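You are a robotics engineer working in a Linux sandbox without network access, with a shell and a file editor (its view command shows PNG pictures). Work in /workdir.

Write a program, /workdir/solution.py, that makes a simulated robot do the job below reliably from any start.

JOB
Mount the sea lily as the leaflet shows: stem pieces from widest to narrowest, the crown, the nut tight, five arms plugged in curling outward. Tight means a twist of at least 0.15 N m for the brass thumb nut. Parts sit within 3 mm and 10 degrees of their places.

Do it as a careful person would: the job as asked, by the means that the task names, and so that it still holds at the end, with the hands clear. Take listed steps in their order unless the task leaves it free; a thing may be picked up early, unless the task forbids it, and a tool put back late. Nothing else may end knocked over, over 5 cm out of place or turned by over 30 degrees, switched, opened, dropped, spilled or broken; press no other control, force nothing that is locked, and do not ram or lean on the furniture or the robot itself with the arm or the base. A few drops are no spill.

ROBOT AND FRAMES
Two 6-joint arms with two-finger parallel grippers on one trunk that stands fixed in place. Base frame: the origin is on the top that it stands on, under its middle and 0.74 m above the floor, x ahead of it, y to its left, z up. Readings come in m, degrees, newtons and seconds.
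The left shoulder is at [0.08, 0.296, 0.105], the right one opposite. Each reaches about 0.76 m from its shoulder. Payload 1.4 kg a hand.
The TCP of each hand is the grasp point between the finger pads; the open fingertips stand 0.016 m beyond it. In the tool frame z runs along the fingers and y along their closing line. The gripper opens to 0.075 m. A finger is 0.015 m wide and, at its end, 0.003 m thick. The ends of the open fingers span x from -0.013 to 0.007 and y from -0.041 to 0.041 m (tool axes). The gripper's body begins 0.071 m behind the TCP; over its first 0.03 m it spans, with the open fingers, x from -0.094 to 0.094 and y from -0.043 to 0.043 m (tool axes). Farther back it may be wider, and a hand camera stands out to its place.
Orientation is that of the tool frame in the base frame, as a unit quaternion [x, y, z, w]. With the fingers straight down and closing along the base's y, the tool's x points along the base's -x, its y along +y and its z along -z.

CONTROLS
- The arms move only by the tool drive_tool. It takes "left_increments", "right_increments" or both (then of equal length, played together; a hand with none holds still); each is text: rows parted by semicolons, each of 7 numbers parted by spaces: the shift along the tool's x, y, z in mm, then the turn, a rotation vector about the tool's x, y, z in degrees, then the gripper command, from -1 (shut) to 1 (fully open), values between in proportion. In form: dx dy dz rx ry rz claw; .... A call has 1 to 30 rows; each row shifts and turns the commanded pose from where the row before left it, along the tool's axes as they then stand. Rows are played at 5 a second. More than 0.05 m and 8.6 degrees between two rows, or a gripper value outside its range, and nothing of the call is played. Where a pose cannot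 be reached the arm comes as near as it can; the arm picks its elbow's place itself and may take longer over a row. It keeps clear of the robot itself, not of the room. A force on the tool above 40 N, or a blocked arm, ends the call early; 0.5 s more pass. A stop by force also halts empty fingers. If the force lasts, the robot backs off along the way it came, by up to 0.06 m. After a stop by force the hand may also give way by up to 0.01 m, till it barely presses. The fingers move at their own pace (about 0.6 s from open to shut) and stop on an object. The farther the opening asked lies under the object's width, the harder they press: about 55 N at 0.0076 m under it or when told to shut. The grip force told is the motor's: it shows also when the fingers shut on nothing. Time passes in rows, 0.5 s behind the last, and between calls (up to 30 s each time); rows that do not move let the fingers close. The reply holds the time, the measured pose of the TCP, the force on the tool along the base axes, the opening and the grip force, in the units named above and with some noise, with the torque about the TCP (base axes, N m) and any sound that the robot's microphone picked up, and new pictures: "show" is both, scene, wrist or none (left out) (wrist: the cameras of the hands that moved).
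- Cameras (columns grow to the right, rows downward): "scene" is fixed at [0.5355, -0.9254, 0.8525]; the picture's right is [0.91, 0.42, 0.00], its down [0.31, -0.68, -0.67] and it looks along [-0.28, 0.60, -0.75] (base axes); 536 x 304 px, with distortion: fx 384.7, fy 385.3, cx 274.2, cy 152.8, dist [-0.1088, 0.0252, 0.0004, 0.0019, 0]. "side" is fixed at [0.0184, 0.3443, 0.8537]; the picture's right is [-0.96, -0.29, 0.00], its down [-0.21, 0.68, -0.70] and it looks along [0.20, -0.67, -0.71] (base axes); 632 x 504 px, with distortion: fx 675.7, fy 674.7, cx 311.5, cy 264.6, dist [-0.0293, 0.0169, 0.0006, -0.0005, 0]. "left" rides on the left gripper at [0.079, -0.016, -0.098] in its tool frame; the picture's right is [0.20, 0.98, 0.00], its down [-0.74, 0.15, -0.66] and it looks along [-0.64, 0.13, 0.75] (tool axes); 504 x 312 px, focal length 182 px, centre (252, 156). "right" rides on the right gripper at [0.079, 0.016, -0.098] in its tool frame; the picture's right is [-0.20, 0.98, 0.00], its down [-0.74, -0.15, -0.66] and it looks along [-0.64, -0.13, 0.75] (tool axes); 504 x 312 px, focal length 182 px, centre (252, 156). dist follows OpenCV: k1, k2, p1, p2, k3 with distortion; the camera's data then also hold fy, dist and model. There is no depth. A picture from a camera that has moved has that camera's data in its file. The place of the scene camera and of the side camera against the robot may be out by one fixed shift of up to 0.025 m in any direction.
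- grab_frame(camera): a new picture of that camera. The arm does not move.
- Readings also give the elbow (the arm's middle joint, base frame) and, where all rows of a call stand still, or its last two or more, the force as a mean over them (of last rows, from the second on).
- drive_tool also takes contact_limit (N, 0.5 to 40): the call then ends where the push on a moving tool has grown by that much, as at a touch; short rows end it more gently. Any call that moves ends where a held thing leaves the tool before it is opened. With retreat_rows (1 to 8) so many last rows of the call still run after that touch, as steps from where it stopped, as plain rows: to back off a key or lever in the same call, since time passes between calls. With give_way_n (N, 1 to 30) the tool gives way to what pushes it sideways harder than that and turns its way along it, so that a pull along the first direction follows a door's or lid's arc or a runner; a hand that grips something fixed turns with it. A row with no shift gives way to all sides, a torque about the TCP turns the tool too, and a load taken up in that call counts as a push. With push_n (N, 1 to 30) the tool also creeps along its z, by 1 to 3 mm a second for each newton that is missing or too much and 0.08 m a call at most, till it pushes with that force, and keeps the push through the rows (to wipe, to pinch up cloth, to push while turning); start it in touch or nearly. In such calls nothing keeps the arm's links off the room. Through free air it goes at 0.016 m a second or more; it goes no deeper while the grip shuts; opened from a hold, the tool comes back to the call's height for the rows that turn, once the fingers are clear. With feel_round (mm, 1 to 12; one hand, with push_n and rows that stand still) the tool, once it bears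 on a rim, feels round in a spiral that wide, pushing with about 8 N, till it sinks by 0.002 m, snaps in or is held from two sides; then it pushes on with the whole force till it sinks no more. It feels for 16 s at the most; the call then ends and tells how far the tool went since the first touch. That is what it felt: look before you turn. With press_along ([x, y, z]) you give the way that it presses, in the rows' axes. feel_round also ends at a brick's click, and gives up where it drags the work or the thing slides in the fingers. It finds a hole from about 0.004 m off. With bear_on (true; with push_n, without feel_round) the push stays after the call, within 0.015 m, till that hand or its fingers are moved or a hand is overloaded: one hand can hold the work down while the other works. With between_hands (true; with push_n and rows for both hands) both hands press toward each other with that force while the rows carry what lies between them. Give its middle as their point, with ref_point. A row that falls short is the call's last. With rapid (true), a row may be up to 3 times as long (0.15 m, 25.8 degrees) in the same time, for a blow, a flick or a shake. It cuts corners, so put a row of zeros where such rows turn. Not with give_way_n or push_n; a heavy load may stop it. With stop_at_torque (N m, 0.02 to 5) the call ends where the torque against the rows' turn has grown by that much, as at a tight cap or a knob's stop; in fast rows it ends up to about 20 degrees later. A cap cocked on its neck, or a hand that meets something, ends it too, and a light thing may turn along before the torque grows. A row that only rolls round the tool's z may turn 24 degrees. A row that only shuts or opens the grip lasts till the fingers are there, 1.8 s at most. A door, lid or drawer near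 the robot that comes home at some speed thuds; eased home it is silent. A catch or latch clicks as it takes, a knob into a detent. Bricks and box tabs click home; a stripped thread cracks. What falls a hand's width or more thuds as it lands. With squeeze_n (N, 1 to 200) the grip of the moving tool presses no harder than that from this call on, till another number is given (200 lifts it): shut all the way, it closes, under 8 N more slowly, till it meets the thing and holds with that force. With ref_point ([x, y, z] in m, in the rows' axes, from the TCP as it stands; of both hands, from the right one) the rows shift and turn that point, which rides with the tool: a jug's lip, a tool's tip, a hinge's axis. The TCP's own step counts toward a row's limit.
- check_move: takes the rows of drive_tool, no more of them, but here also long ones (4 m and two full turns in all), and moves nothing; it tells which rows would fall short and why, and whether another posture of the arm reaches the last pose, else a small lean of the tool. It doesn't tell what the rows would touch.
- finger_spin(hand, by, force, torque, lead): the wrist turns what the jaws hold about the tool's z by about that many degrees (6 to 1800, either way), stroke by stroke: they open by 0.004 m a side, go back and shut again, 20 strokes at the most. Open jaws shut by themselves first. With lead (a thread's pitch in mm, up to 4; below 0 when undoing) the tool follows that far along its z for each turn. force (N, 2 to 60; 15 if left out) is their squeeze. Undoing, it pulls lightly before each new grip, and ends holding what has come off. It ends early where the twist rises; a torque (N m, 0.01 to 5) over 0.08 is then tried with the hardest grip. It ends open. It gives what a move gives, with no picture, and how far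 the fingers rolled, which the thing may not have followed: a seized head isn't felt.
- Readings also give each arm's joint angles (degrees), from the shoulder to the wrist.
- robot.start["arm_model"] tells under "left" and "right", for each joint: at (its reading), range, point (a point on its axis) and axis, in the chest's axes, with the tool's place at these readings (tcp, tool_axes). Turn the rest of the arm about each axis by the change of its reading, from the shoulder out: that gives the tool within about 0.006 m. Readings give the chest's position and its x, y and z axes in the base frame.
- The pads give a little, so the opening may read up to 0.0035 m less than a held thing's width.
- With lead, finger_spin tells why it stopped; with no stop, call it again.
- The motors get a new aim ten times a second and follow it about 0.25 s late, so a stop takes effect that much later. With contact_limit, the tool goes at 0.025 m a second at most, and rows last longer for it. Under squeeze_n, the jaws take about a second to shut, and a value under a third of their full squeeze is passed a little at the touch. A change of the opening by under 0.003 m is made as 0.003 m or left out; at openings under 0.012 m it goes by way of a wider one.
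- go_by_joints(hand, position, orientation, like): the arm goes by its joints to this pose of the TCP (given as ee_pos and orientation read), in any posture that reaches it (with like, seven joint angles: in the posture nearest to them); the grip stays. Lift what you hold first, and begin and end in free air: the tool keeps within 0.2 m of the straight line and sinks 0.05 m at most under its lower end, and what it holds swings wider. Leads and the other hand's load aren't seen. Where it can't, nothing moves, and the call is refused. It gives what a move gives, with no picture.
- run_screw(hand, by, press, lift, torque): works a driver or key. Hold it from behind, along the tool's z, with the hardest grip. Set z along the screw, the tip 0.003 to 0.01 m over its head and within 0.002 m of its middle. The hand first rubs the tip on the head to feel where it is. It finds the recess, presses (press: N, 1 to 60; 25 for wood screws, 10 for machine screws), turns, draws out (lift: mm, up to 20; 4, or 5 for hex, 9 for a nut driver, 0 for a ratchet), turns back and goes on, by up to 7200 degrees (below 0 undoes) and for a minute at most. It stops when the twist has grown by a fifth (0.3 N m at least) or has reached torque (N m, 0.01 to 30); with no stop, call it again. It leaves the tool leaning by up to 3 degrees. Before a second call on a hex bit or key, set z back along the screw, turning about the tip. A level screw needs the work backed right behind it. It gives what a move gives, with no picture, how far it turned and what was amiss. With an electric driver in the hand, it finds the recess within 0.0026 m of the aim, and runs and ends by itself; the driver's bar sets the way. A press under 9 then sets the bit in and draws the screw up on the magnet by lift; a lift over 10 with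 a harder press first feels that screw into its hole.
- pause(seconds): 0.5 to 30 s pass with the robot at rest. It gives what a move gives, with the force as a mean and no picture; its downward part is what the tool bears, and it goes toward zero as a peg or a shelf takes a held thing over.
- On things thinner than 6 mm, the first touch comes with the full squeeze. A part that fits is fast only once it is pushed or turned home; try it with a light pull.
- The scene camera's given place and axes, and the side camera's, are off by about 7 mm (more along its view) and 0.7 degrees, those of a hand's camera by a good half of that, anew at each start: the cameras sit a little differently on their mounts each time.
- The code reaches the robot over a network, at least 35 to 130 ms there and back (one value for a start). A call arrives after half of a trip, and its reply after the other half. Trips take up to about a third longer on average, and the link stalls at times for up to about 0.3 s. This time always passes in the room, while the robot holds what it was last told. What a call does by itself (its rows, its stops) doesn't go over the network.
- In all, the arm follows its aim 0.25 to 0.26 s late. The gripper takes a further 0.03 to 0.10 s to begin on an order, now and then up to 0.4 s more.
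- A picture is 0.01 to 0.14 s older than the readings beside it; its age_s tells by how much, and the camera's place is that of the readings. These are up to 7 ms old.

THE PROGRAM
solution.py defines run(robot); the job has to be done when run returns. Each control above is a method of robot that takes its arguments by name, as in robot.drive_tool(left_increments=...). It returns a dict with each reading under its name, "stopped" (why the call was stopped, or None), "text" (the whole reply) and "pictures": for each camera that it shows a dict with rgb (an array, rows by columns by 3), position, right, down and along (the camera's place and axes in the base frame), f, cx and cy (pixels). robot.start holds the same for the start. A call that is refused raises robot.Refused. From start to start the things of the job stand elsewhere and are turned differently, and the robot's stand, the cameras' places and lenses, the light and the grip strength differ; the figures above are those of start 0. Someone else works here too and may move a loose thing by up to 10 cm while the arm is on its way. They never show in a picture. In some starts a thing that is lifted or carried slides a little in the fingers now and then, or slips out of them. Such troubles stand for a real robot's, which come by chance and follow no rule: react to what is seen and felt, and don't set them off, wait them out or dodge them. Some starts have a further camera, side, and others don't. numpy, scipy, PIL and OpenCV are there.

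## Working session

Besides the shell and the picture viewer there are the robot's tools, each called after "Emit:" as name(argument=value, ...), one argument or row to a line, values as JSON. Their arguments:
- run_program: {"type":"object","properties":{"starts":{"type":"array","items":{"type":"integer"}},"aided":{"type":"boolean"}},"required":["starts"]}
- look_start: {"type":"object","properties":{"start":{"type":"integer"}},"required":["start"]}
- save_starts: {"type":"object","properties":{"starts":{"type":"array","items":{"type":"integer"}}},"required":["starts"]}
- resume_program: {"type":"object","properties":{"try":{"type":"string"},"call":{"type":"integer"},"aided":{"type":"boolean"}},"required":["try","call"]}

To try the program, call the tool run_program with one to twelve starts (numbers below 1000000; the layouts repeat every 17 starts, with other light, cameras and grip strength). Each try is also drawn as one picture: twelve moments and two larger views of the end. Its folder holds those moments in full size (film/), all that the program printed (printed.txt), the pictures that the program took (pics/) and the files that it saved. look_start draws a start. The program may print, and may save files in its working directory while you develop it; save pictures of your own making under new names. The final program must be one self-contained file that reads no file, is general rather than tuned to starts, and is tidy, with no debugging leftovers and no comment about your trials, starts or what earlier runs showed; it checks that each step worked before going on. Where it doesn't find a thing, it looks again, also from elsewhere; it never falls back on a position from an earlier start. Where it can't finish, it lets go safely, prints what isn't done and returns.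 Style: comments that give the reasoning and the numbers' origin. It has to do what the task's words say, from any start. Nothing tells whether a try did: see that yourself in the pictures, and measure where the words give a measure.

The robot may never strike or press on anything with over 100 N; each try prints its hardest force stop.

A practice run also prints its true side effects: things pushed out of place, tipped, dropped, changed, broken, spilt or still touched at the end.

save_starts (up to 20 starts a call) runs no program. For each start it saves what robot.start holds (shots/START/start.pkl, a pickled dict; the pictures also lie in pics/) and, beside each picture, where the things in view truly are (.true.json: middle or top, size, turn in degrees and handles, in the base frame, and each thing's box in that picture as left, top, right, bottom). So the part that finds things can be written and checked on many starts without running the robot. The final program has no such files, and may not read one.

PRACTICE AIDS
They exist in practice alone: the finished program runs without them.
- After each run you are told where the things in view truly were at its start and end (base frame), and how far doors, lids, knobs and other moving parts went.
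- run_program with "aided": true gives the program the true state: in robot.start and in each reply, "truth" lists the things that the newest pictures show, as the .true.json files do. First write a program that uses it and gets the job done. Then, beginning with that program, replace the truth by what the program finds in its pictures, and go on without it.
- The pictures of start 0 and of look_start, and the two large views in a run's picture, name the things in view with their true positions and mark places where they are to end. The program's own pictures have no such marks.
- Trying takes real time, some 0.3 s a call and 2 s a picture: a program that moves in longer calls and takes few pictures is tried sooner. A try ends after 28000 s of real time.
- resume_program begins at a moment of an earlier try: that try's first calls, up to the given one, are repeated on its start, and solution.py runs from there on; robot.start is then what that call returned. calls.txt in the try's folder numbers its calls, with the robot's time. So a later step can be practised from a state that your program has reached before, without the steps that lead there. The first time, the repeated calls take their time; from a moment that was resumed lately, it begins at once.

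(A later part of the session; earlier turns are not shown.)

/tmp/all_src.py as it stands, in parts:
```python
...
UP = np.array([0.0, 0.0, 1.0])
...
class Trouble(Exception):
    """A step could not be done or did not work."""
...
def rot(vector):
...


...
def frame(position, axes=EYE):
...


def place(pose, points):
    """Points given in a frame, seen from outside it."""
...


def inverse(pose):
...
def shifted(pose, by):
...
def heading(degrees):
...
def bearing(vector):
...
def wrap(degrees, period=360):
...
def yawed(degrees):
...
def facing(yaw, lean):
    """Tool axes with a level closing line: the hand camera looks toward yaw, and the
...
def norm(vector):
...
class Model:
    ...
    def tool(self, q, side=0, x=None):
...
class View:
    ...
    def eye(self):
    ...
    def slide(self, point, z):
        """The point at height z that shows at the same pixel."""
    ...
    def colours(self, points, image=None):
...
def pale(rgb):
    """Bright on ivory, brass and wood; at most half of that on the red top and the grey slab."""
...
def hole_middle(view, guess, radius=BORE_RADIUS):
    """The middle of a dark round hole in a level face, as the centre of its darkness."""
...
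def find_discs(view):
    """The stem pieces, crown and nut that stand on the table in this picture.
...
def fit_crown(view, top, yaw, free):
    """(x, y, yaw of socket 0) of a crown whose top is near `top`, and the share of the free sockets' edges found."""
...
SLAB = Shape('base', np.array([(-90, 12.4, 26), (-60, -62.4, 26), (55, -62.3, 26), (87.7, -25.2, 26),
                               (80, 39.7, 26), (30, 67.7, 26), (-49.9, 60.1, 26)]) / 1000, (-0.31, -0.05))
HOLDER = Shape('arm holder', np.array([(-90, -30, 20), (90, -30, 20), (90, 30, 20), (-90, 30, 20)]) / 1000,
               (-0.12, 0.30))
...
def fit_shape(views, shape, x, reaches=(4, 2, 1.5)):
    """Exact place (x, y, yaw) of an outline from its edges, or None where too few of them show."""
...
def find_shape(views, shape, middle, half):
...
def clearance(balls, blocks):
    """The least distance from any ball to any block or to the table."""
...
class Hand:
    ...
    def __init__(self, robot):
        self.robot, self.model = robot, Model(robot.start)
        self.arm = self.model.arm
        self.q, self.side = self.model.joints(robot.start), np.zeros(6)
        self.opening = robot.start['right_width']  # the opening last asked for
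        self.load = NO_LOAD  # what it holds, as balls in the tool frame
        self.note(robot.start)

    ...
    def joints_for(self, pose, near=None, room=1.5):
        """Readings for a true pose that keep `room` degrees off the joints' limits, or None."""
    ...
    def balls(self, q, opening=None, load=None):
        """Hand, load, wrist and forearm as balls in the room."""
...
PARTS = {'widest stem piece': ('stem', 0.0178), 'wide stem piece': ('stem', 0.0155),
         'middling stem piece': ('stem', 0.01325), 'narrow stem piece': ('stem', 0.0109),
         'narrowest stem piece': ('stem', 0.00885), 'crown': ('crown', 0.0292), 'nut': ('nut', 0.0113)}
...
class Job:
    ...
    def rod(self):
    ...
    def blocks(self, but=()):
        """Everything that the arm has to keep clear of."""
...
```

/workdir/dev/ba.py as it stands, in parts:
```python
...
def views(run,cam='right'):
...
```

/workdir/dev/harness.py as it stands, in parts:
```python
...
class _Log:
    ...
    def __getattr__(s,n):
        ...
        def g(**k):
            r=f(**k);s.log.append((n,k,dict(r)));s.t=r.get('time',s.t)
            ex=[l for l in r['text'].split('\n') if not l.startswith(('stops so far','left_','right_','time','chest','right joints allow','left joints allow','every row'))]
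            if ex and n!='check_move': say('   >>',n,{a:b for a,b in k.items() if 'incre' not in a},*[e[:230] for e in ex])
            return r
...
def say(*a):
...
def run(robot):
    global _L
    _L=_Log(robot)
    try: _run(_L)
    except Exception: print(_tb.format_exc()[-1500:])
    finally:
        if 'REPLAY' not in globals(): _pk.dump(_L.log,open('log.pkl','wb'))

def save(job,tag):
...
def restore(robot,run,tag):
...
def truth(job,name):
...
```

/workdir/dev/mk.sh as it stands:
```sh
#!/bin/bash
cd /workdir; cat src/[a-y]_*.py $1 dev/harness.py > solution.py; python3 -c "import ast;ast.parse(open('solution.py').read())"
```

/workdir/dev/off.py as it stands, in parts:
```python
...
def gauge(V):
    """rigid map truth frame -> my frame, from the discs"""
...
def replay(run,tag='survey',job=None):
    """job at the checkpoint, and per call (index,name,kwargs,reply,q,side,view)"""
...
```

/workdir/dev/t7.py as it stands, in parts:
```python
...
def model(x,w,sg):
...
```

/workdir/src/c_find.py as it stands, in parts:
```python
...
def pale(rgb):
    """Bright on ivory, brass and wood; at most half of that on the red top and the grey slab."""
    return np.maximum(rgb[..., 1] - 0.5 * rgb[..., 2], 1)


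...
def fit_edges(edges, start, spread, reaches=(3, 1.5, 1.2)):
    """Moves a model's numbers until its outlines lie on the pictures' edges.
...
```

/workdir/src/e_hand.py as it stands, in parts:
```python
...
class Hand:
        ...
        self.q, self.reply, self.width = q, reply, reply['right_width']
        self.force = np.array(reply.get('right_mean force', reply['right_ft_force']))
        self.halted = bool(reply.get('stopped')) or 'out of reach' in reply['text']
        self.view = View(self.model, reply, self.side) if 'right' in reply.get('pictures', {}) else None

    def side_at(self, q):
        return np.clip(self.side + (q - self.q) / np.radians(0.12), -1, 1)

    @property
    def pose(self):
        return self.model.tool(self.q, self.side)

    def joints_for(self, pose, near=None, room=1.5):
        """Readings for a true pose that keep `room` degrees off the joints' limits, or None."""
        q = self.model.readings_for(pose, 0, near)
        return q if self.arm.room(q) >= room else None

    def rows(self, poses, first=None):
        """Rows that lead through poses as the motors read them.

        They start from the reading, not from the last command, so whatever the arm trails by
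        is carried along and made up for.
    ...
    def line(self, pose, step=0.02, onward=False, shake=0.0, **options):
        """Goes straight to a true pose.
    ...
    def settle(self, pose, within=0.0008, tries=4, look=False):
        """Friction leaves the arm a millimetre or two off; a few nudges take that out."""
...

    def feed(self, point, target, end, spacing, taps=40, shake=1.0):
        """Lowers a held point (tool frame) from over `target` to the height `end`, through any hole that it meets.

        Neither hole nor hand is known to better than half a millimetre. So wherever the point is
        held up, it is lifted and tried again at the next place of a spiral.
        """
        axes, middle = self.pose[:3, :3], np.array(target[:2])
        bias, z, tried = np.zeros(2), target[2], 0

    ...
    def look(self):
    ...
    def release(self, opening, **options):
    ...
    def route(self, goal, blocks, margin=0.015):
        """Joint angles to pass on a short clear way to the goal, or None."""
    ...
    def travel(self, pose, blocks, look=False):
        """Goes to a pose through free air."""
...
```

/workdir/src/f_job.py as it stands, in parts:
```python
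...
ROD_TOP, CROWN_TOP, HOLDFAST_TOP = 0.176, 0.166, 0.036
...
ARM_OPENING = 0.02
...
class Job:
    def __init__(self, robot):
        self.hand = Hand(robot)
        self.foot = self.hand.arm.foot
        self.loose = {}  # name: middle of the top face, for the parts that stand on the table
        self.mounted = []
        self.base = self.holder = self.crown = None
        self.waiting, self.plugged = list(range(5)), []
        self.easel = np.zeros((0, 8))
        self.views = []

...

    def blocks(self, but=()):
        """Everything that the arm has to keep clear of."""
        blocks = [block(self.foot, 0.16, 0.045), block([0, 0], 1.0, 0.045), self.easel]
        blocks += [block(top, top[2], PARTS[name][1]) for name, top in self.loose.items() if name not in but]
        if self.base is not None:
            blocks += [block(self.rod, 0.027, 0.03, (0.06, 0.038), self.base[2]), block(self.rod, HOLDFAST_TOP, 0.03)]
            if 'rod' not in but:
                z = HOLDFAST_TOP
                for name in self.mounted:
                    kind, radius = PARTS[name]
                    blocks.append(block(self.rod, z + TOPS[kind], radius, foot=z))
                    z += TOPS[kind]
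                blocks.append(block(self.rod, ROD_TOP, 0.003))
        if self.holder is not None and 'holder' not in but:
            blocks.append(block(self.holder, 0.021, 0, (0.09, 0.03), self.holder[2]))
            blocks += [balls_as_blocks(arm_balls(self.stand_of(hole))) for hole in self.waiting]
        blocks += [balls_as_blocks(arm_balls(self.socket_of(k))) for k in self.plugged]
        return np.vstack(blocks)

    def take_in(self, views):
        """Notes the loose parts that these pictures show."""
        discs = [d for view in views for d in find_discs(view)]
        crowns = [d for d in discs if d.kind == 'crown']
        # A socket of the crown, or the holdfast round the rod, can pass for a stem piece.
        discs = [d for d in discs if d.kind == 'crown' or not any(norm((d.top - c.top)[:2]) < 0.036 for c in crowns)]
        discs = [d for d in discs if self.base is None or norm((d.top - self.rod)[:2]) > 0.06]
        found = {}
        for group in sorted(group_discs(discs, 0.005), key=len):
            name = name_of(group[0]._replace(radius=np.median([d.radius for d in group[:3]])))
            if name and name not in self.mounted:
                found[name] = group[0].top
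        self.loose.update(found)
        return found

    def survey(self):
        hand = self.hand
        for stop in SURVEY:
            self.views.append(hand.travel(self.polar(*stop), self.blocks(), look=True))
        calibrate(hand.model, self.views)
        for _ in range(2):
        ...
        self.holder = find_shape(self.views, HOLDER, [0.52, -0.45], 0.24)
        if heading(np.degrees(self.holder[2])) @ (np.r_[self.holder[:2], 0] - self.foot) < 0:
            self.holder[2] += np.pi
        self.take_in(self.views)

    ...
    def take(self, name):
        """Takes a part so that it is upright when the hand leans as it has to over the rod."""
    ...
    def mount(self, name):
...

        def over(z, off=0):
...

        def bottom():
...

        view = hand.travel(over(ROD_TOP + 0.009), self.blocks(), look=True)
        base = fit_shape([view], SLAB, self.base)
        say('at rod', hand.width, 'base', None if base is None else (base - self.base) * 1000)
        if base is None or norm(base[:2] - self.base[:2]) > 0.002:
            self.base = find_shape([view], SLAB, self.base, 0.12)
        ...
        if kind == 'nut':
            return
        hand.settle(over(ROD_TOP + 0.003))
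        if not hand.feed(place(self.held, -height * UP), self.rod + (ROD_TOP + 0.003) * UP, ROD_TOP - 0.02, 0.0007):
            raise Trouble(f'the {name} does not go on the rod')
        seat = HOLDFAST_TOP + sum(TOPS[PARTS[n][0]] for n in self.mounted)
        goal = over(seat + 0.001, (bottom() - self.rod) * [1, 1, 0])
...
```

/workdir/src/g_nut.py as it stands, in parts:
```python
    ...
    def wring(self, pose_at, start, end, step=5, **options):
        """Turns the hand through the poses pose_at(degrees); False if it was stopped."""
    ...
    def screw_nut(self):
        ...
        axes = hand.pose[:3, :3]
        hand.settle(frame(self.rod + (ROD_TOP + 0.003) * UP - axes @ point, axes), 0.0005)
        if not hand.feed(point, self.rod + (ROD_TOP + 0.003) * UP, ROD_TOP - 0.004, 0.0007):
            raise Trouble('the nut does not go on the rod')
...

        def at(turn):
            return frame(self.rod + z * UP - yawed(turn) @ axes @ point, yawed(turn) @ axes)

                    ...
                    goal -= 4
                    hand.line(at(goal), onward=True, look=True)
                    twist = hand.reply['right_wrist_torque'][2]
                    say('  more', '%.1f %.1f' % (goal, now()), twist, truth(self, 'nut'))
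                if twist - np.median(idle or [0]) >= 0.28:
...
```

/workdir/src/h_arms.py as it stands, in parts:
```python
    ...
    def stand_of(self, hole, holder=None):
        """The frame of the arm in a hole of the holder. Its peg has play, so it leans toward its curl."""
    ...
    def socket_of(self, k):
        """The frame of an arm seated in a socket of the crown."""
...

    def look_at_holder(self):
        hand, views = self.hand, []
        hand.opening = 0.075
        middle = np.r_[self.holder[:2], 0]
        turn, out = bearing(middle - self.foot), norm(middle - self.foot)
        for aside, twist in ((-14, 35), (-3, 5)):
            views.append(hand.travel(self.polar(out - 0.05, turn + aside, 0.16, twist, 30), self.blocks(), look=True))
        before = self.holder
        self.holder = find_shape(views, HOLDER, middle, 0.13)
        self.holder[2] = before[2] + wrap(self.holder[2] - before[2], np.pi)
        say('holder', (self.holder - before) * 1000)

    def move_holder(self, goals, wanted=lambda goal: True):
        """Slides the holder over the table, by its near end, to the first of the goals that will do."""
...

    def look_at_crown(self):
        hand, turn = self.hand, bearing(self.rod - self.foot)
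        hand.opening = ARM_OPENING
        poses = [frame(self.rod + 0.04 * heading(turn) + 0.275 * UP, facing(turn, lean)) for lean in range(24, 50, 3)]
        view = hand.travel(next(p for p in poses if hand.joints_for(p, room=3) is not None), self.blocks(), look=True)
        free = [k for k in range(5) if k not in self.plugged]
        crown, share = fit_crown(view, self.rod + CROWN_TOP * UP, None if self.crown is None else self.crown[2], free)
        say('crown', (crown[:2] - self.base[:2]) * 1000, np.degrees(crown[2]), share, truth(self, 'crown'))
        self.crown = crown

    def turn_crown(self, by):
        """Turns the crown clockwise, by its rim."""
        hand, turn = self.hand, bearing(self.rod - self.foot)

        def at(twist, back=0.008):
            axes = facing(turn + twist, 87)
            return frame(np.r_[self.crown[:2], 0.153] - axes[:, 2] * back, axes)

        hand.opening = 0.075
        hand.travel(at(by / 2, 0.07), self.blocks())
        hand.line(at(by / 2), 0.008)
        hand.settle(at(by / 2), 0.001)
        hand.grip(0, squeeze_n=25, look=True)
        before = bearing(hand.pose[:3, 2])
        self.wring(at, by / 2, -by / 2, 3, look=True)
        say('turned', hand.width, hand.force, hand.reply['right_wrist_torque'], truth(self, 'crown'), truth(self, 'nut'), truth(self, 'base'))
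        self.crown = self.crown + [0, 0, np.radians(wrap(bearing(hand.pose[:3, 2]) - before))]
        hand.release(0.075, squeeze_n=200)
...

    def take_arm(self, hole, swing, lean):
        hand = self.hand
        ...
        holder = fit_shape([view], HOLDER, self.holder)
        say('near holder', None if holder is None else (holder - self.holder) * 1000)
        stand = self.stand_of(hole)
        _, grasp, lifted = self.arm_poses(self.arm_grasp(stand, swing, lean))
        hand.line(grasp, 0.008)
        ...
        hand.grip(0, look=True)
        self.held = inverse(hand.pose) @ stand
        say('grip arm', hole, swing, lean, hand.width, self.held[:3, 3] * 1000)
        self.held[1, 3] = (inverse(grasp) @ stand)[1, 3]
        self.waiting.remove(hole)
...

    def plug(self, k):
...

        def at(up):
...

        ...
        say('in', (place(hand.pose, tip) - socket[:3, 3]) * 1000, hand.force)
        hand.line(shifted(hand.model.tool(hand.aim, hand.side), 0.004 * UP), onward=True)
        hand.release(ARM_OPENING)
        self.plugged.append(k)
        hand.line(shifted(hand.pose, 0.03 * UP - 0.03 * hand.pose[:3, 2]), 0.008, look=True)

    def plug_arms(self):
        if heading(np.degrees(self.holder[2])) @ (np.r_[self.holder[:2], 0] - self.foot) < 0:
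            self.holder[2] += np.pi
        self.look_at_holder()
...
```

View /workdir/pics/v.png

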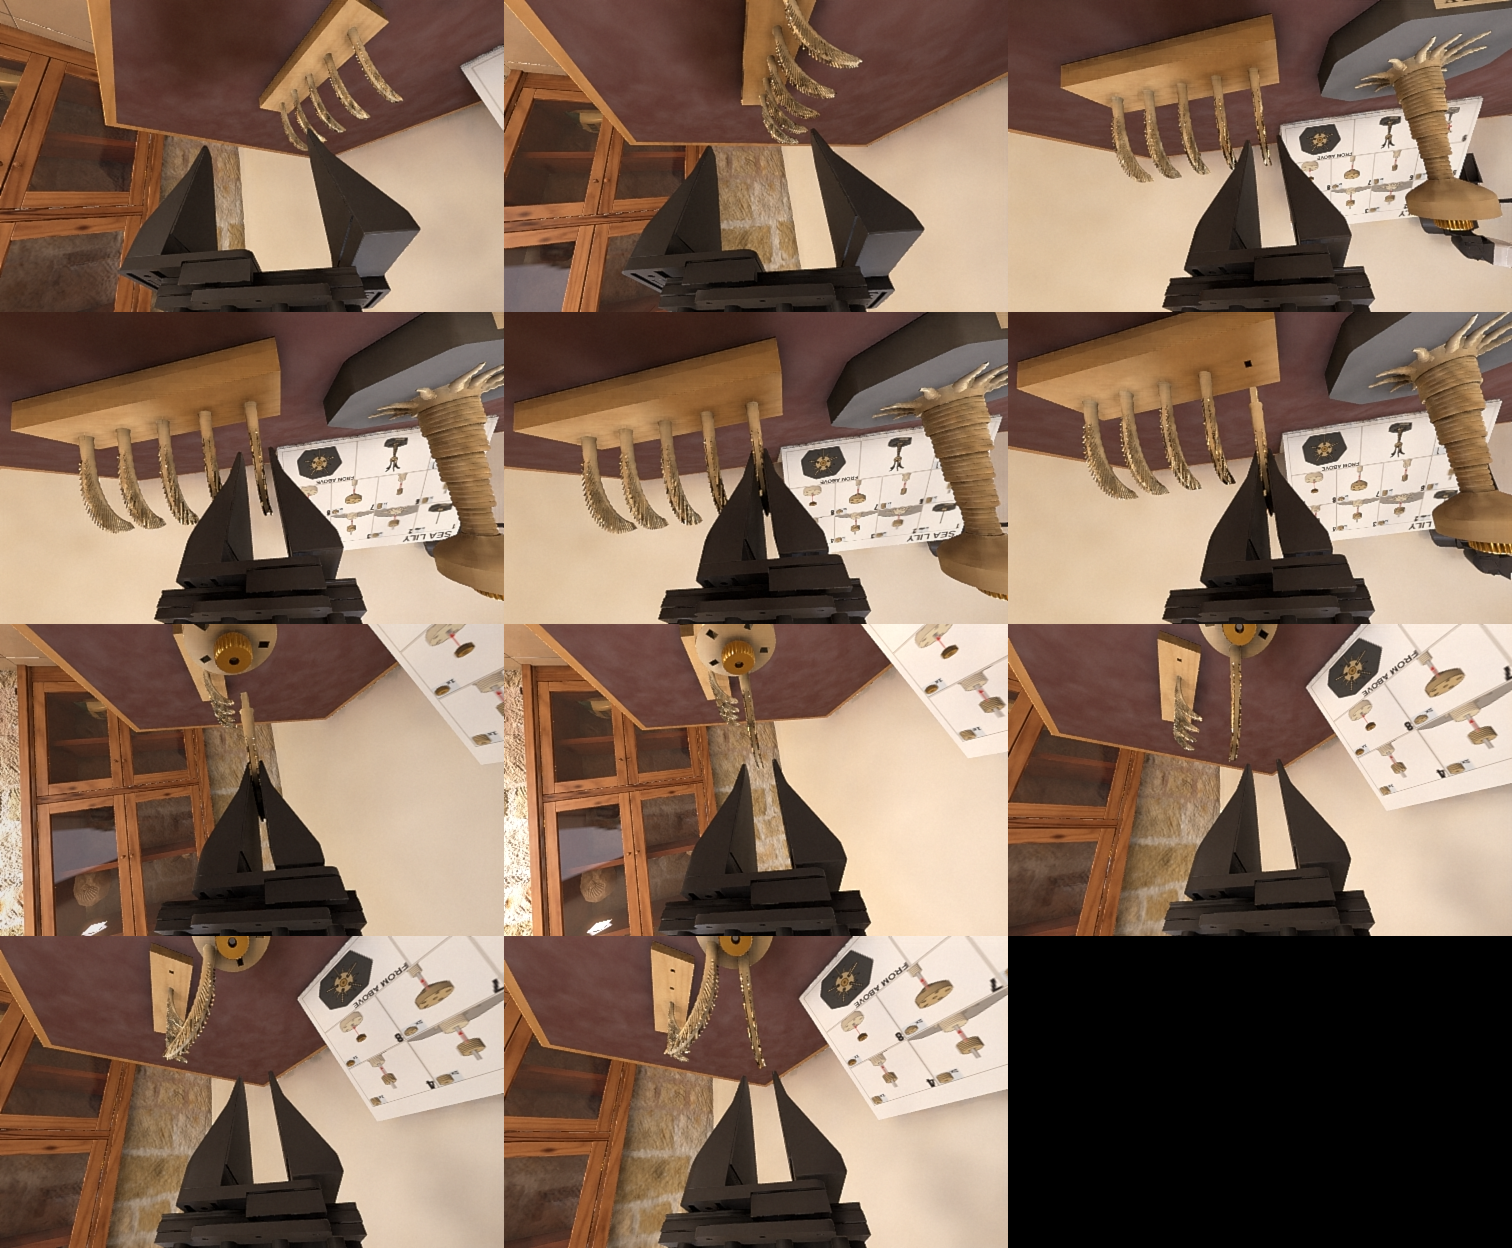

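```bash
cd /workdir && cat > dev/w7.py <<'E'
exec(open('/workdir/dev/off.py').read())
job=restore(None,'023_start1','arm2');hand=job.hand
for r in (0.2,0.23,0.26,0.28,0.3,0.33,0.36,0.42):
  o=[]
  for lean in (80,87):
    for back in (0.008,0.045,0.07):
        ok=[]
        for tw in range(-70,71,5):
            A=facing(tw,lean);q=hand.joints_for(frame(job.foot+r*heading(0)+0.153*UP-A[:,2]*back,A),room=2)
            if q is not None: ok.append((tw,clearance(hand.balls(q,0.075),job.blocks()[:2])))
        good=[t for t,c in ok if c>0.01]
        o.append('%s..%s (%d) c%.0f'%(min(good),max(good),len(good),1000*min(c for t,c in ok)) if good else '-(%d)'%len(ok))
  print(r,o)
print(norm(job.rod-job.foot))
E
python3 dev/w7.py
```

```text
0.2 ['-40..40 (14) c10', '-(4)', '-(0)', '-30..35 (7) c12', '-(0)', '-(0)']
0.23 ['-50..50 (21) c30', '-35..35 (11) c6', '-20..-15 (2) c-15', '-35..45 (10) c1', '-25..30 (7) c10', '-(1)']
0.26 ['-55..55 (23) c37', '-45..45 (19) c32', '-35..35 (13) c8', '-45..50 (20) c11', '-35..40 (11) c5', '-25..30 (7) c14']
0.28 ['-60..60 (25) c43', '-50..50 (21) c37', '-40..40 (17) c28', '-45..55 (21) c14', '-35..45 (14) c6', '-30..35 (9) c6']
0.3 ['-60..60 (25) c45', '-55..50 (22) c43', '-45..45 (19) c39', '-50..55 (22) c15', '-40..45 (18) c14', '-35..40 (13) c5']
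0.33 ['-65..65 (27) c56', '-55..55 (23) c51', '-50..50 (21) c48', '-55..55 (23) c28', '-45..50 (20) c16', '-40..45 (18) c17']
0.36 ['-65..65 (27) c68', '-60..60 (25) c59', '-55..55 (23) c56', '-55..60 (24) c43', '-50..55 (22) c25', '-45..50 (20) c18']
0.42 ['-70..70 (29) c70', '-65..65 (27) c76', '-60..60 (25) c75', '-60..65 (26) c56', '-55..60 (24) c58', '-50..55 (22) c44']
0.2750340016039764
```

```bash
cd /workdir && cat > dev/w3.py <<'E'
exec(open('/workdir/dev/off.py').read())
job,C=replay('022_start2','survey')
v=C[171]['v'];g=v.slide(job.loose['nut'],0.02);image=pale(v.rgb)
m=hole_middle(v,g);print(g,m)
radii=np.arange(0.0055, 0.036, 0.00025);spokes=heading(bearing(m-v.eye)+np.linspace(-100,100,25))
P=v.colours(m+radii[:,None]*spokes[:,None],image)[...,0]
print(P[::3,:36:2].round());face=np.median(P[:,1:6]);print(face,v.colours(m+0.015*spokes)[::4],v.colours(m+0.0065*spokes)[::4])
print(v.eye[2]-0.02,norm((m-v.eye)[:2]))
E
python3 dev/w3.py
```

```text
[ 0.26 -0.44  0.02] [ 0.26 -0.44  0.02]
[[ 41.  42.  42.  43.  43.  42.  41.  39.  55.  80. 117. 126.  90.  47.  27.  21.  23.  22.]
 [ 41.  41.  41.  41.  42.  42.  41.  41.  41.  45.  50.  42.  30.  25.  24.  24.  23.  23.]
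 [ 40.  40.  40.  41.  41.  40.  40.  41.  39.  36.  32.  29.  28.  28.  28.  27.  27.  27.]
 [ 41.  42.  42.  43.  43.  42.  41.  40.  37.  34.  31.  30.  30.  30.  30.  30.  30.  30.]
 [ 42.  44.  45.  46.  46.  46.  44.  41.  38.  35.  33.  31.  31.  30.  30.  29.  29.  29.]
 [ 40.  41.  42.  42.  42.  42.  40.  39.  37.  35.  33.  31.  30.  30.  30.  30.  31.  30.]
 [ 40.  40.  40.  40.  40.  40.  40.  39.  37.  34.  31.  29.  29.  29.  28.  27.  27.  28.]
 [ 40.  40.  41.  42.  43.  43.  42.  41.  39.  35.  30.  26.  24.  23.  23.  24.  24.  25.]
 [ 41.  41.  41.  41.  42.  42.  42.  42.  42.  43.  44.  40.  28.  17.  14.  12.  13.  13.]]
41.074245 [[58.08 37.98 31.09]
 [66.6  42.77 35.9 ]
 [73.01 48.21 41.1 ]
 [73.84 50.08 40.99]
 [72.62 49.5  42.13]
 [65.66 44.41 38.49]
 [35.51 21.93 16.68]] [[79.29 48.84 13.16]
 [76.08 46.02 11.37]
 [77.64 47.58 12.03]
 [84.97 53.09 15.59]
 [75.9  46.01 10.82]
 [76.71 46.82 12.57]
 [77.03 47.26 11.93]]
0.12490567698596867 0.09585914595814697
```

```bash
cd /workdir && cat > dev/w8.py <<'E'
exec(open('/workdir/dev/off.py').read())
D=[]
for s in range(6):
    job,C=replay(f'022_start{s}','survey')
    hov=[c['v'] for c in C[16:] if c and c['v'] and c['r']['right_width']>0.07 and c['pose'][2,3]<0.08]
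    D.append((job.views,hov,dict(job.loose)))
for k in (0.5,0.7,0.85):
    def pale(rgb): return np.maximum(rgb[...,1]-k*rgb[...,2],1)
    R={n:[] for n in PARTS};extra=0;H={n:[] for n in PARTS}
    for V,hov,L in D:
        for v in V+hov:
            for d in find_discs(v):
                n=min(L,key=lambda n:norm(L[n]-d.top))
                if norm(L[n]-d.top)>0.006: extra+=1;continue
                (H if v in hov else R)[n].append([d.radius-PARTS[n][1],*(d.top-L[n])[:2]])
    print(k,'extra',extra)
    for n in PARTS: print('  %-22s'%n,len(R[n]),np.mean(R[n],0)*1000,np.std(R[n],0)*1000,'| hover',len(H[n]),np.mean(H[n],0)*1000,np.std(H[n],0)*1000)
E
python3 dev/w8.py
```

```text
0.5 extra 6
  widest stem piece      29 [ 0.01  0.05 -0.1 ] [0.17 0.17 0.17] | hover 6 [ 0.04 -0.22 -0.13] [0.12 0.28 0.63]
  wide stem piece        26 [ 0.03 -0.11  0.08] [0.23 0.4  0.16] | hover 9 [ 0.06 -0.1   0.02] [0.25 0.61 0.65]
  middling stem piece    18 [-0.08 -0.03 -0.05] [0.2  0.15 0.22] | hover 4 [-0.04  0.09 -0.03] [0.23 0.49 0.33]
  narrow stem piece      27 [0.03 0.02 0.02] [0.16 0.24 0.25] | hover 13 [ 0.05 -0.2   0.09] [0.19 0.58 0.44]
  narrowest stem piece   29 [-0.02  0.22  0.01] [0.24 0.36 0.32] | hover 17 [-0.17  0.13  0.11] [0.18 0.75 0.55]
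  crown                  33 [ 0.07 -0.12  0.02] [0.14 0.27 0.23] | hover 5 [-0.07  0.39 -0.22] [0.04 0.31 0.21]
  nut                    30 [-0.01 -0.09 -0.01] [0.16 0.2  0.27] | hover 5 [-0.02 -0.27  0.13] [0.15 0.55 0.48]
0.7 extra 5
  widest stem piece      29 [ 0.03  0.06 -0.09] [0.18 0.16 0.17] | hover 6 [ 0.05 -0.22 -0.14] [0.12 0.27 0.62]
  wide stem piece        26 [ 0.04 -0.1   0.09] [0.21 0.39 0.18] | hover 9 [ 0.08 -0.11  0.01] [0.23 0.61 0.65]
  middling stem piece    18 [-0.07 -0.03 -0.05] [0.2  0.14 0.22] | hover 4 [-0.02  0.08 -0.03] [0.23 0.5  0.35]
  narrow stem piece      27 [0.05 0.   0.02] [0.14 0.24 0.25] | hover 13 [ 0.06 -0.21  0.09] [0.19 0.58 0.44]
  narrowest stem piece   29 [-0.01  0.22  0.01] [0.23 0.36 0.32] | hover 17 [-0.14  0.1   0.1 ] [0.18 0.75 0.53]
  crown                  34 [ 0.08 -0.12  0.02] [0.15 0.28 0.24] | hover 5 [-0.06  0.38 -0.22] [0.05 0.31 0.21]
  nut                    32 [-0.   -0.1  -0.03] [0.29 0.21 0.28] | hover 12 [-0.25 -0.23 -0.2 ] [0.21 0.59 0.42]
0.85 extra 6
  widest stem piece      29 [ 0.06  0.06 -0.09] [0.19 0.15 0.18] | hover 6 [ 0.06 -0.21 -0.15] [0.12 0.27 0.62]
  wide stem piece        26 [ 0.05 -0.09  0.1 ] [0.19 0.37 0.21] | hover 9 [ 0.1  -0.11 -0.01] [0.21 0.61 0.66]
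  middling stem piece    18 [-0.04 -0.03 -0.07] [0.21 0.13 0.22] | hover 4 [-0.01  0.06 -0.05] [0.24 0.49 0.43]
  narrow stem piece      27 [ 0.08 -0.02  0.01] [0.14 0.25 0.25] | hover 13 [ 0.08 -0.22  0.09] [0.16 0.58 0.43]
  narrowest stem piece   28 [0.02 0.21 0.05] [0.23 0.37 0.28] | hover 17 [-0.09  0.07  0.05] [0.17 0.75 0.54]
  crown                  34 [ 0.12 -0.12  0.01] [0.16 0.3  0.24] | hover 5 [-0.05  0.38 -0.23] [0.06 0.31 0.21]
  nut                    33 [-0.12 -0.09 -0.01] [0.23 0.22 0.28] | hover 15 [-0.4  -0.1  -0.21] [0.51 0.62 0.39]
```

```bash
cd /workdir && sed -i 's/return np.maximum(rgb\[..., 1\] - 0.5 \* rgb\[..., 2\], 1)/return np.maximum(rgb[..., 1] - 0.75 * rgb[..., 2], 1)/' src/c_find.py && cat > dev/w9.py <<'E'
exec(open('/workdir/dev/off.py').read())
import re
for s in range(5):
    L=open(f'/workdir/runs/022_start{s}/more.txt').read().split('\n')
    D=np.array([np.array(re.search(r'down \[(.*?)\]',l).group(1).split(),float) for l in L if ' down ' in l])
    job,C=replay(f'022_start{s}','survey')
    print(s,'yaw %.0f'%np.degrees(job.base[2]),'mean',D[:,:2].mean(0),'sd',D[:,:2].std(0),'slab',(D.mean(0)@rot(UP*job.base[2]))[:2])
    # the rod tip's place as seen in the lift-off pictures; the crown's middle
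    G,ang=gauge(job.views) if hasattr(job.views[0],'truth') else (None,0)
    o=[]
    for c in C:
        if c and c['v'] and norm(c['pose'][:2,3]-job.rod[:2])<0.01 and c['r']['right_width']>0.04 and abs(c['pose'][2,3]-0.201)<0.004:
            v=c['v'];side=np.cross(UP,v.eye-job.rod);side/=norm(side)
            def ed(x):
                P=job.rod+x[0]*side+np.linspace(0.142,0.162,12)[:,None]*UP
                return [(v,v.rgb,np.vstack([P+x[1]*side,P-x[1]*side]),np.tile(UP,(24,1)),0)]
            x,e,g=fit_edges(ed,[0,0.003],[0.002,0.0003],(2,1.2,1.2));o.append((-x[0]*1000,x[1]*1000,g.mean()))
    print('   rod y seen',np.array(o).T)
E
python3 dev/w9.py
```

```text
0 yaw 306 mean [-0.37 -0.61] sd [0.34 0.33] slab [ 0.28 -0.66]
   rod y seen [[-0.28 -0.29 -0.29 -0.33 -0.03]
 [ 3.12  2.92  3.19  3.1   3.03]
 [ 0.83  0.83  0.92  0.83  0.88]]
1 yaw 316 mean [ 0.04 -0.23] sd [0.93 0.64] slab [ 0.19 -0.14]
   rod y seen [[-0.91 -1.01 -0.35 -0.06  0.26 -1.69]
 [ 2.72  2.46  2.45  2.66  3.18  2.79]
 [ 0.83  0.79  0.88  0.62  0.67  0.54]]
2 yaw 308 mean [ 0.05 -0.17] sd [0.3  0.33] slab [ 0.17 -0.06]
   rod y seen [[ 0.17 -0.35  0.07  0.61  0.39 -0.62]
 [ 3.1   3.19  3.1   2.79  2.79  2.69]
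 [ 0.92  0.92  0.71  0.62  0.71  0.29]]
3 yaw 300 mean [-0.56 -0.68] sd [0.51 0.4 ] slab [ 0.32 -0.83]
   rod y seen [[-0.4  -0.35  0.65 -1.05 -0.38  0.08]
 [ 1.95  1.94  2.52  2.43  3.06  2.98]
 [ 0.71  0.67  0.75  0.75  0.54  0.38]]
4 yaw 329 mean [-1.42 -1.59] sd [0.59 0.35] slab [-0.38 -2.1 ]
   rod y seen [[ 0.48  0.37  0.47  0.02 -0.16  0.07]
 [ 2.57  2.57  2.6   2.67  3.19  3.21]
 [ 0.83  0.92  0.75  0.88  0.83  0.5 ]]
```

```bash
cd /workdir && for s in 1 3 4; do echo "## $s"; awk '/grip nut/{f=1} f' runs/022_start$s/more.txt | sed 's/  */ /g' | cut -c1-100 | awk 'NR<9 || /stroke (19|2[0-9])/'; done
```

```text
## 1
[190] grip nut (0, 10) 0.0222 59.9 [ 0.53 -0.49 4.76]
[192] saved nut
[197] tap 0 [0. 0.] aim -6.0 [ 0.49 0.06 -7.35] [-1. -0.7 -3.2]
[198] stroke 0 54 0.022 0.06 [ 0.2 -0.3 -1.8]
[203] stroke 1 164 0.0226 0.09 [-5.4 -1.7 -0.1]
[209] stroke 2 273 0.0226 0.07 [ 2.7 -1.3 -0.4]
[215] stroke 3 382 0.022 0.06 [-0.7 0.1 0.4]
[221] stroke 4 492 0.0226 0.09 [-0.6 0.7 0.5]
[311] stroke 19 2132 0.0226 0.13 [-9. 0.8 -1.6]
[317] stroke 20 2172 0.022 -0.08 [-0.4 0.3 0.3]
## 3
[268] grip nut (0, 16) 0.022 51.8 [0.63 0.46 5.86]
[270] saved nut
[275] tap 0 [0. 0.] aim -6.0 [ 0.04 -0.13 -6.28] [ 1.3 -0.6 0.5]
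[276] tap 0 [0. 0.] aim -9.0 [-0.27 -0.16 -7.75] [-3.4 -1.2 -3.9]
[277] stroke 0 50 0.022 0.07 [-0.3 -0.7 0.1]
[283] stroke 1 149 0.0227 0.14 [-7.8 -2.5 -5.2]
[289] stroke 2 249 0.0227 0.12 [-6.4 -2. 0.9]
[295] stroke 3 349 0.022 0.08 [-1.2 -0.8 0.5]
[385] stroke 19 1946 0.022 0.12 [-6.2 -2.6 -0.2]
[391] stroke 20 2045 0.0227 0.03 [ 1. -1. 1.4]
[397] stroke 21 2146 0.0227 0.07 [-3.8 -1.5 0.5]
[403] stroke 22 2176 0.022 -0.02 [-0.2 0.3 1.3]
## 4
[280] grip nut (-20, 14) 0.0226 53.0 [ 1.1 -0.68 6.15]
[282] saved nut
[287] tap 0 [0. 0.] aim -6.0 [ 0.23 0.62 -3.7 ] [-1.5 0.4 -0.3]
[290] tap 1 [-0.52 0.47] aim -7.7 [-0.78 0.92 -3.69] [0.6 0.4 1.5]
[293] tap 2 [ 0.09 -0.99] aim -7.7 [-1.37 -0.96 -7.09] [-0.5 -0.7 -2.5]
[294] stroke 0 49 0.0223 0.08 [-1.7 -0.7 0. ]
[300] stroke 1 149 0.0223 0.06 [-3.3 -1.2 0.4]
[306] stroke 2 249 0.0229 -0.09 [3.2 0.8 2. ]
[406] stroke 19 1941 0.0223 0.11 [-2.4 -0.3 0.6]
[412] stroke 20 2041 0.0226 0.07 [ 0.3 -1.2 3.6]
[418] stroke 21 2140 0.0226 0.11 [ 0.3 -0.4 0.7]
[424] stroke 22 2170 0.0223 -0.05 [-0.8 0.4 0.6]
```

```bash
cd /workdir && python3 - <<'E'
p='/workdir/src/h_arms.py';s=open(p).read()
i=s.index('    def look_at_holder(self):');j=s.index('    def move_holder')
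s=s[:i]+'''    def look_at_holder(self):
        self.hand.opening = 0.075
        middle = np.r_[self.holder[:2], 0.02]
        views = [self.look_at(middle, 0.25, twists) for twists in ((50, 40, 30, 20), (10, 0, -10, 20))]
        before = self.holder
        self.holder = find_shape(views, HOLDER, middle, 0.13)
        self.holder[2] = before[2] + wrap(self.holder[2] - before[2], np.pi)
        say('holder', (self.holder - before) * 1000)

'''+s[j:]
i=s.index('    def look_at_crown(self):');j=s.index('    def take_arm')
s=s[:i]+'''    def look_at_crown(self):
        self.hand.opening = ARM_OPENING
        view = self.look_at(self.rod + CROWN_TOP * UP, 0.18, (0, 10, -10, 20), (42, 46, 50, 54))
        free = [k for k in range(5) if k not in self.plugged]
        if not free:
            return
        crown, share = fit_crown(view, self.rod + CROWN_TOP * UP, None if self.crown is None else self.crown[2], free)
        say('crown', (crown[:2] - self.base[:2]) * 1000, np.degrees(crown[2]), share, truth(self, 'crown'))
        self.crown = crown

    def twist_of(self, k):
        return wrap(bearing(self.socket_of(k)[:3, 0]) - bearing(self.rod - self.foot))

    def turn_crown(self, by):
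        """Turns the crown by the arm that the hand has just plugged in."""
        hand, middle = self.hand, np.r_[self.crown[:2], 0]
        start = hand.pose
        self.wring(lambda turn: frame(middle, yawed(turn)) @ frame(-middle) @ start, 0, by, 3, look=True)
        say('turned', by, hand.force, hand.reply['right_wrist_torque'], truth(self, 'crown'), truth(self, 'nut'), truth(self, 'base'))
        self.crown = self.crown + [0, 0, np.radians(wrap(bearing(hand.pose[:3, 1]) - bearing(start[:3, 1])))]

    def ready_socket(self):
        """A free socket that points away from the robot, since only there can an arm be held from behind."""
        self.look_at_crown()
        return min((k for k in range(5) if k not in self.plugged), key=lambda k: abs(self.twist_of(k) - 8))

'''+s[j:]
s=s.replace('''        base = fit_shape([view], SLAB, self.base)
        say('over crown', hand.width, None if base is None else (base - self.base) * 1000, bearing(socket[:3, 0]) - bearing(self.rod - self.foot))
''','''        say('over crown', hand.width, self.twist_of(k))
''')
s=s.replace('''        hand.line(shifted(hand.model.tool(hand.aim, hand.side), 0.004 * UP), onward=True)
        hand.release(ARM_OPENING)
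        self.plugged.append(k)
''','''        hand.line(shifted(hand.model.tool(hand.aim, hand.side), 0.004 * UP), onward=True)
        self.plugged.append(k)
        if len(self.plugged) < 5:
            self.turn_crown(-36 - self.twist_of(k))
        else:
            self.turn_crown(wrap(np.degrees(self.base[2] - self.crown[2]) - 90 + self.twist_of(k), 72) - self.twist_of(k))
        hand.release(ARM_OPENING)
''')
s=s.replace('''        self.held = inverse(hand.pose) @ stand
        say('grip arm', hole, swing, lean, hand.width, self.held[:3, 3] * 1000)
''','''        holder = fit_shape([hand.view], HOLDER, self.holder)
        self.held = inverse(hand.pose) @ stand
        say('grip arm', hole, swing, lean, hand.width, self.held[:3, 3] * 1000, None if holder is None else (inverse(hand.pose) @ self.stand_of(hole, holder))[:3, 3] * 1000)
''')
s=s.replace('''        say('near holder', None if holder is None else (holder - self.holder) * 1000)
''','''        say('near holder', None if holder is None else (holder - self.holder) * 1000)
        self.holder = self.holder if holder is None else holder
''')
s=s.replace('''        if heading(np.degrees(self.holder[2])) @ (np.r_[self.holder[:2], 0] - self.foot) < 0:
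            self.holder[2] += np.pi
''','')
open(p,'w').write(s)
p='/workdir/src/f_job.py';s=open(p).read()
s=s.replace('''    def take_in(self, views):''','''    def look_at(self, point, distance, twists=(0, 20, -20, 40, -40), slopes=(35, 42, 50, 28, 58, 65)):
        """A picture in which the point lies 22 degrees over the middle, clear of the fingers.

        The camera looks down at it at the first slope (from upright) and twist that the arm can take.
        """
        hand, blocks = self.hand, self.blocks()
        for slope in slopes:
            for twist in twists:
                turn = bearing(point - self.foot) + twist
                axes = facing(turn, slope - 19)
                eye = point - distance * facing(turn, slope)[:, 2]
                pose = frame(eye - axes @ hand.model.mount()[:3, 3], axes)
                q = hand.joints_for(pose, room=3)
                if q is not None and clearance(hand.balls(q), blocks) > 0.012 and hand.route(q, blocks) is not None:
                    return hand.travel(pose, blocks, look=True)
        raise Trouble('found no place to look from')

    def take_in(self, views):''')
s=s.replace('''        hand.settle(over(ROD_TOP + 0.003))
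        if not hand.feed(place(self.held, -height * UP), self.rod + (ROD_TOP + 0.003) * UP, ROD_TOP - 0.02, 0.0007):
            raise Trouble(f'the {name} does not go on the rod')
''','''        hand.settle(over(ROD_TOP + 0.003, self.bias))
        if not hand.feed(place(self.held, -height * UP), self.rod + self.bias + (ROD_TOP + 0.003) * UP, ROD_TOP - 0.02, 0.0007):
            raise Trouble(f'the {name} does not go on the rod')
        self.offsets.append((bottom() - self.rod) * [1, 1, 0])
''')
s=s.replace("        self.mounted = []\n","        self.mounted, self.offsets = [], []\n")
s=s.replace('''    def blocks(self, but=()):''','''    @property
    def bias(self):
        """By how much the hand had to miss the rod, as it was seen, to get the pieces on."""
        return np.sum(self.offsets, 0) / (len(self.offsets) + 0.5)

    def blocks(self, but=()):''')
open(p,'w').write(s)
p='/workdir/src/g_nut.py';s=open(p).read()
s=s.replace("frame(self.rod + (ROD_TOP + 0.003) * UP - axes @ point, axes), 0.0005)","frame(self.rod + self.bias + (ROD_TOP + 0.003) * UP - axes @ point, axes), 0.0005)")
s=s.replace("self.rod + (ROD_TOP + 0.003) * UP, ROD_TOP - 0.004, 0.0007)","self.rod + self.bias + (ROD_TOP + 0.003) * UP, ROD_TOP - 0.0035, 0.0007)")
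s=s.replace("return frame(self.rod + z * UP - yawed(turn) @ axes @ point, yawed(turn) @ axes)","return frame(self.rod + z * UP + yawed(turn) @ (self.bias / 2 - axes @ point) + self.bias / 2, yawed(turn) @ axes)")
s=s.replace("hand.line(at(goal), onward=True, look=True)","hand.line(at(goal), onward=True)").replace(", twist, truth(self, 'nut'))",", twist)")
open(p,'w').write(s)
p='/workdir/src/e_hand.py';s=open(p).read()
s=s.replace("spacing, taps=40,","spacing, taps=70,")
open(p,'w').write(s)
E
cat > dev/x8.py <<'E'

def run(robot):
    job=Job(robot);hand=job.hand
    job.survey();say('base',job.base,'holder',job.holder,len(job.loose),len(job.easel));save(job,'survey')
    for name in PARTS:
        for t in range(3):
            try: job.mount(name);break
            except Slipped:
                say('SLIPPED',name,hand.pose[:3,3]);save(job,'slip%d'%len(robot.log));robot.pause(seconds=3)
        say('mounted',truth(job,name))
    save(job,'nut')
    job.screw_nut();save(job,'tight')
    try: job.plug_arms()
    except Slipped: say('SLIPPED arm',hand.pose[:3,3]);save(job,'slip%d'%len(robot.log));hand.look();robot.pause(seconds=3)
_QUIET=('tap','stroke','grip','down','saved','at rod','mounted','more','near holder','over crown','turned','in','grip arm','crown')
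E
sed -i 's/print(_tb.format_exc()\[-1500:\])/print(" | ".join(l.strip() for l in _tb.format_exc().split("\\n") if "File" in l or (l and l[0]!=" "))[-420:])/; s/\*\[e\[:230\] for e in ex\]/*[e.replace("right hand out of reach, approached as far as the arm can","OOR").replace("; the commanded pose is now the measured one","")[:130] for e in ex]/' dev/harness.py
dev/mk.sh dev/x8.py
```

```text
(no output)
```

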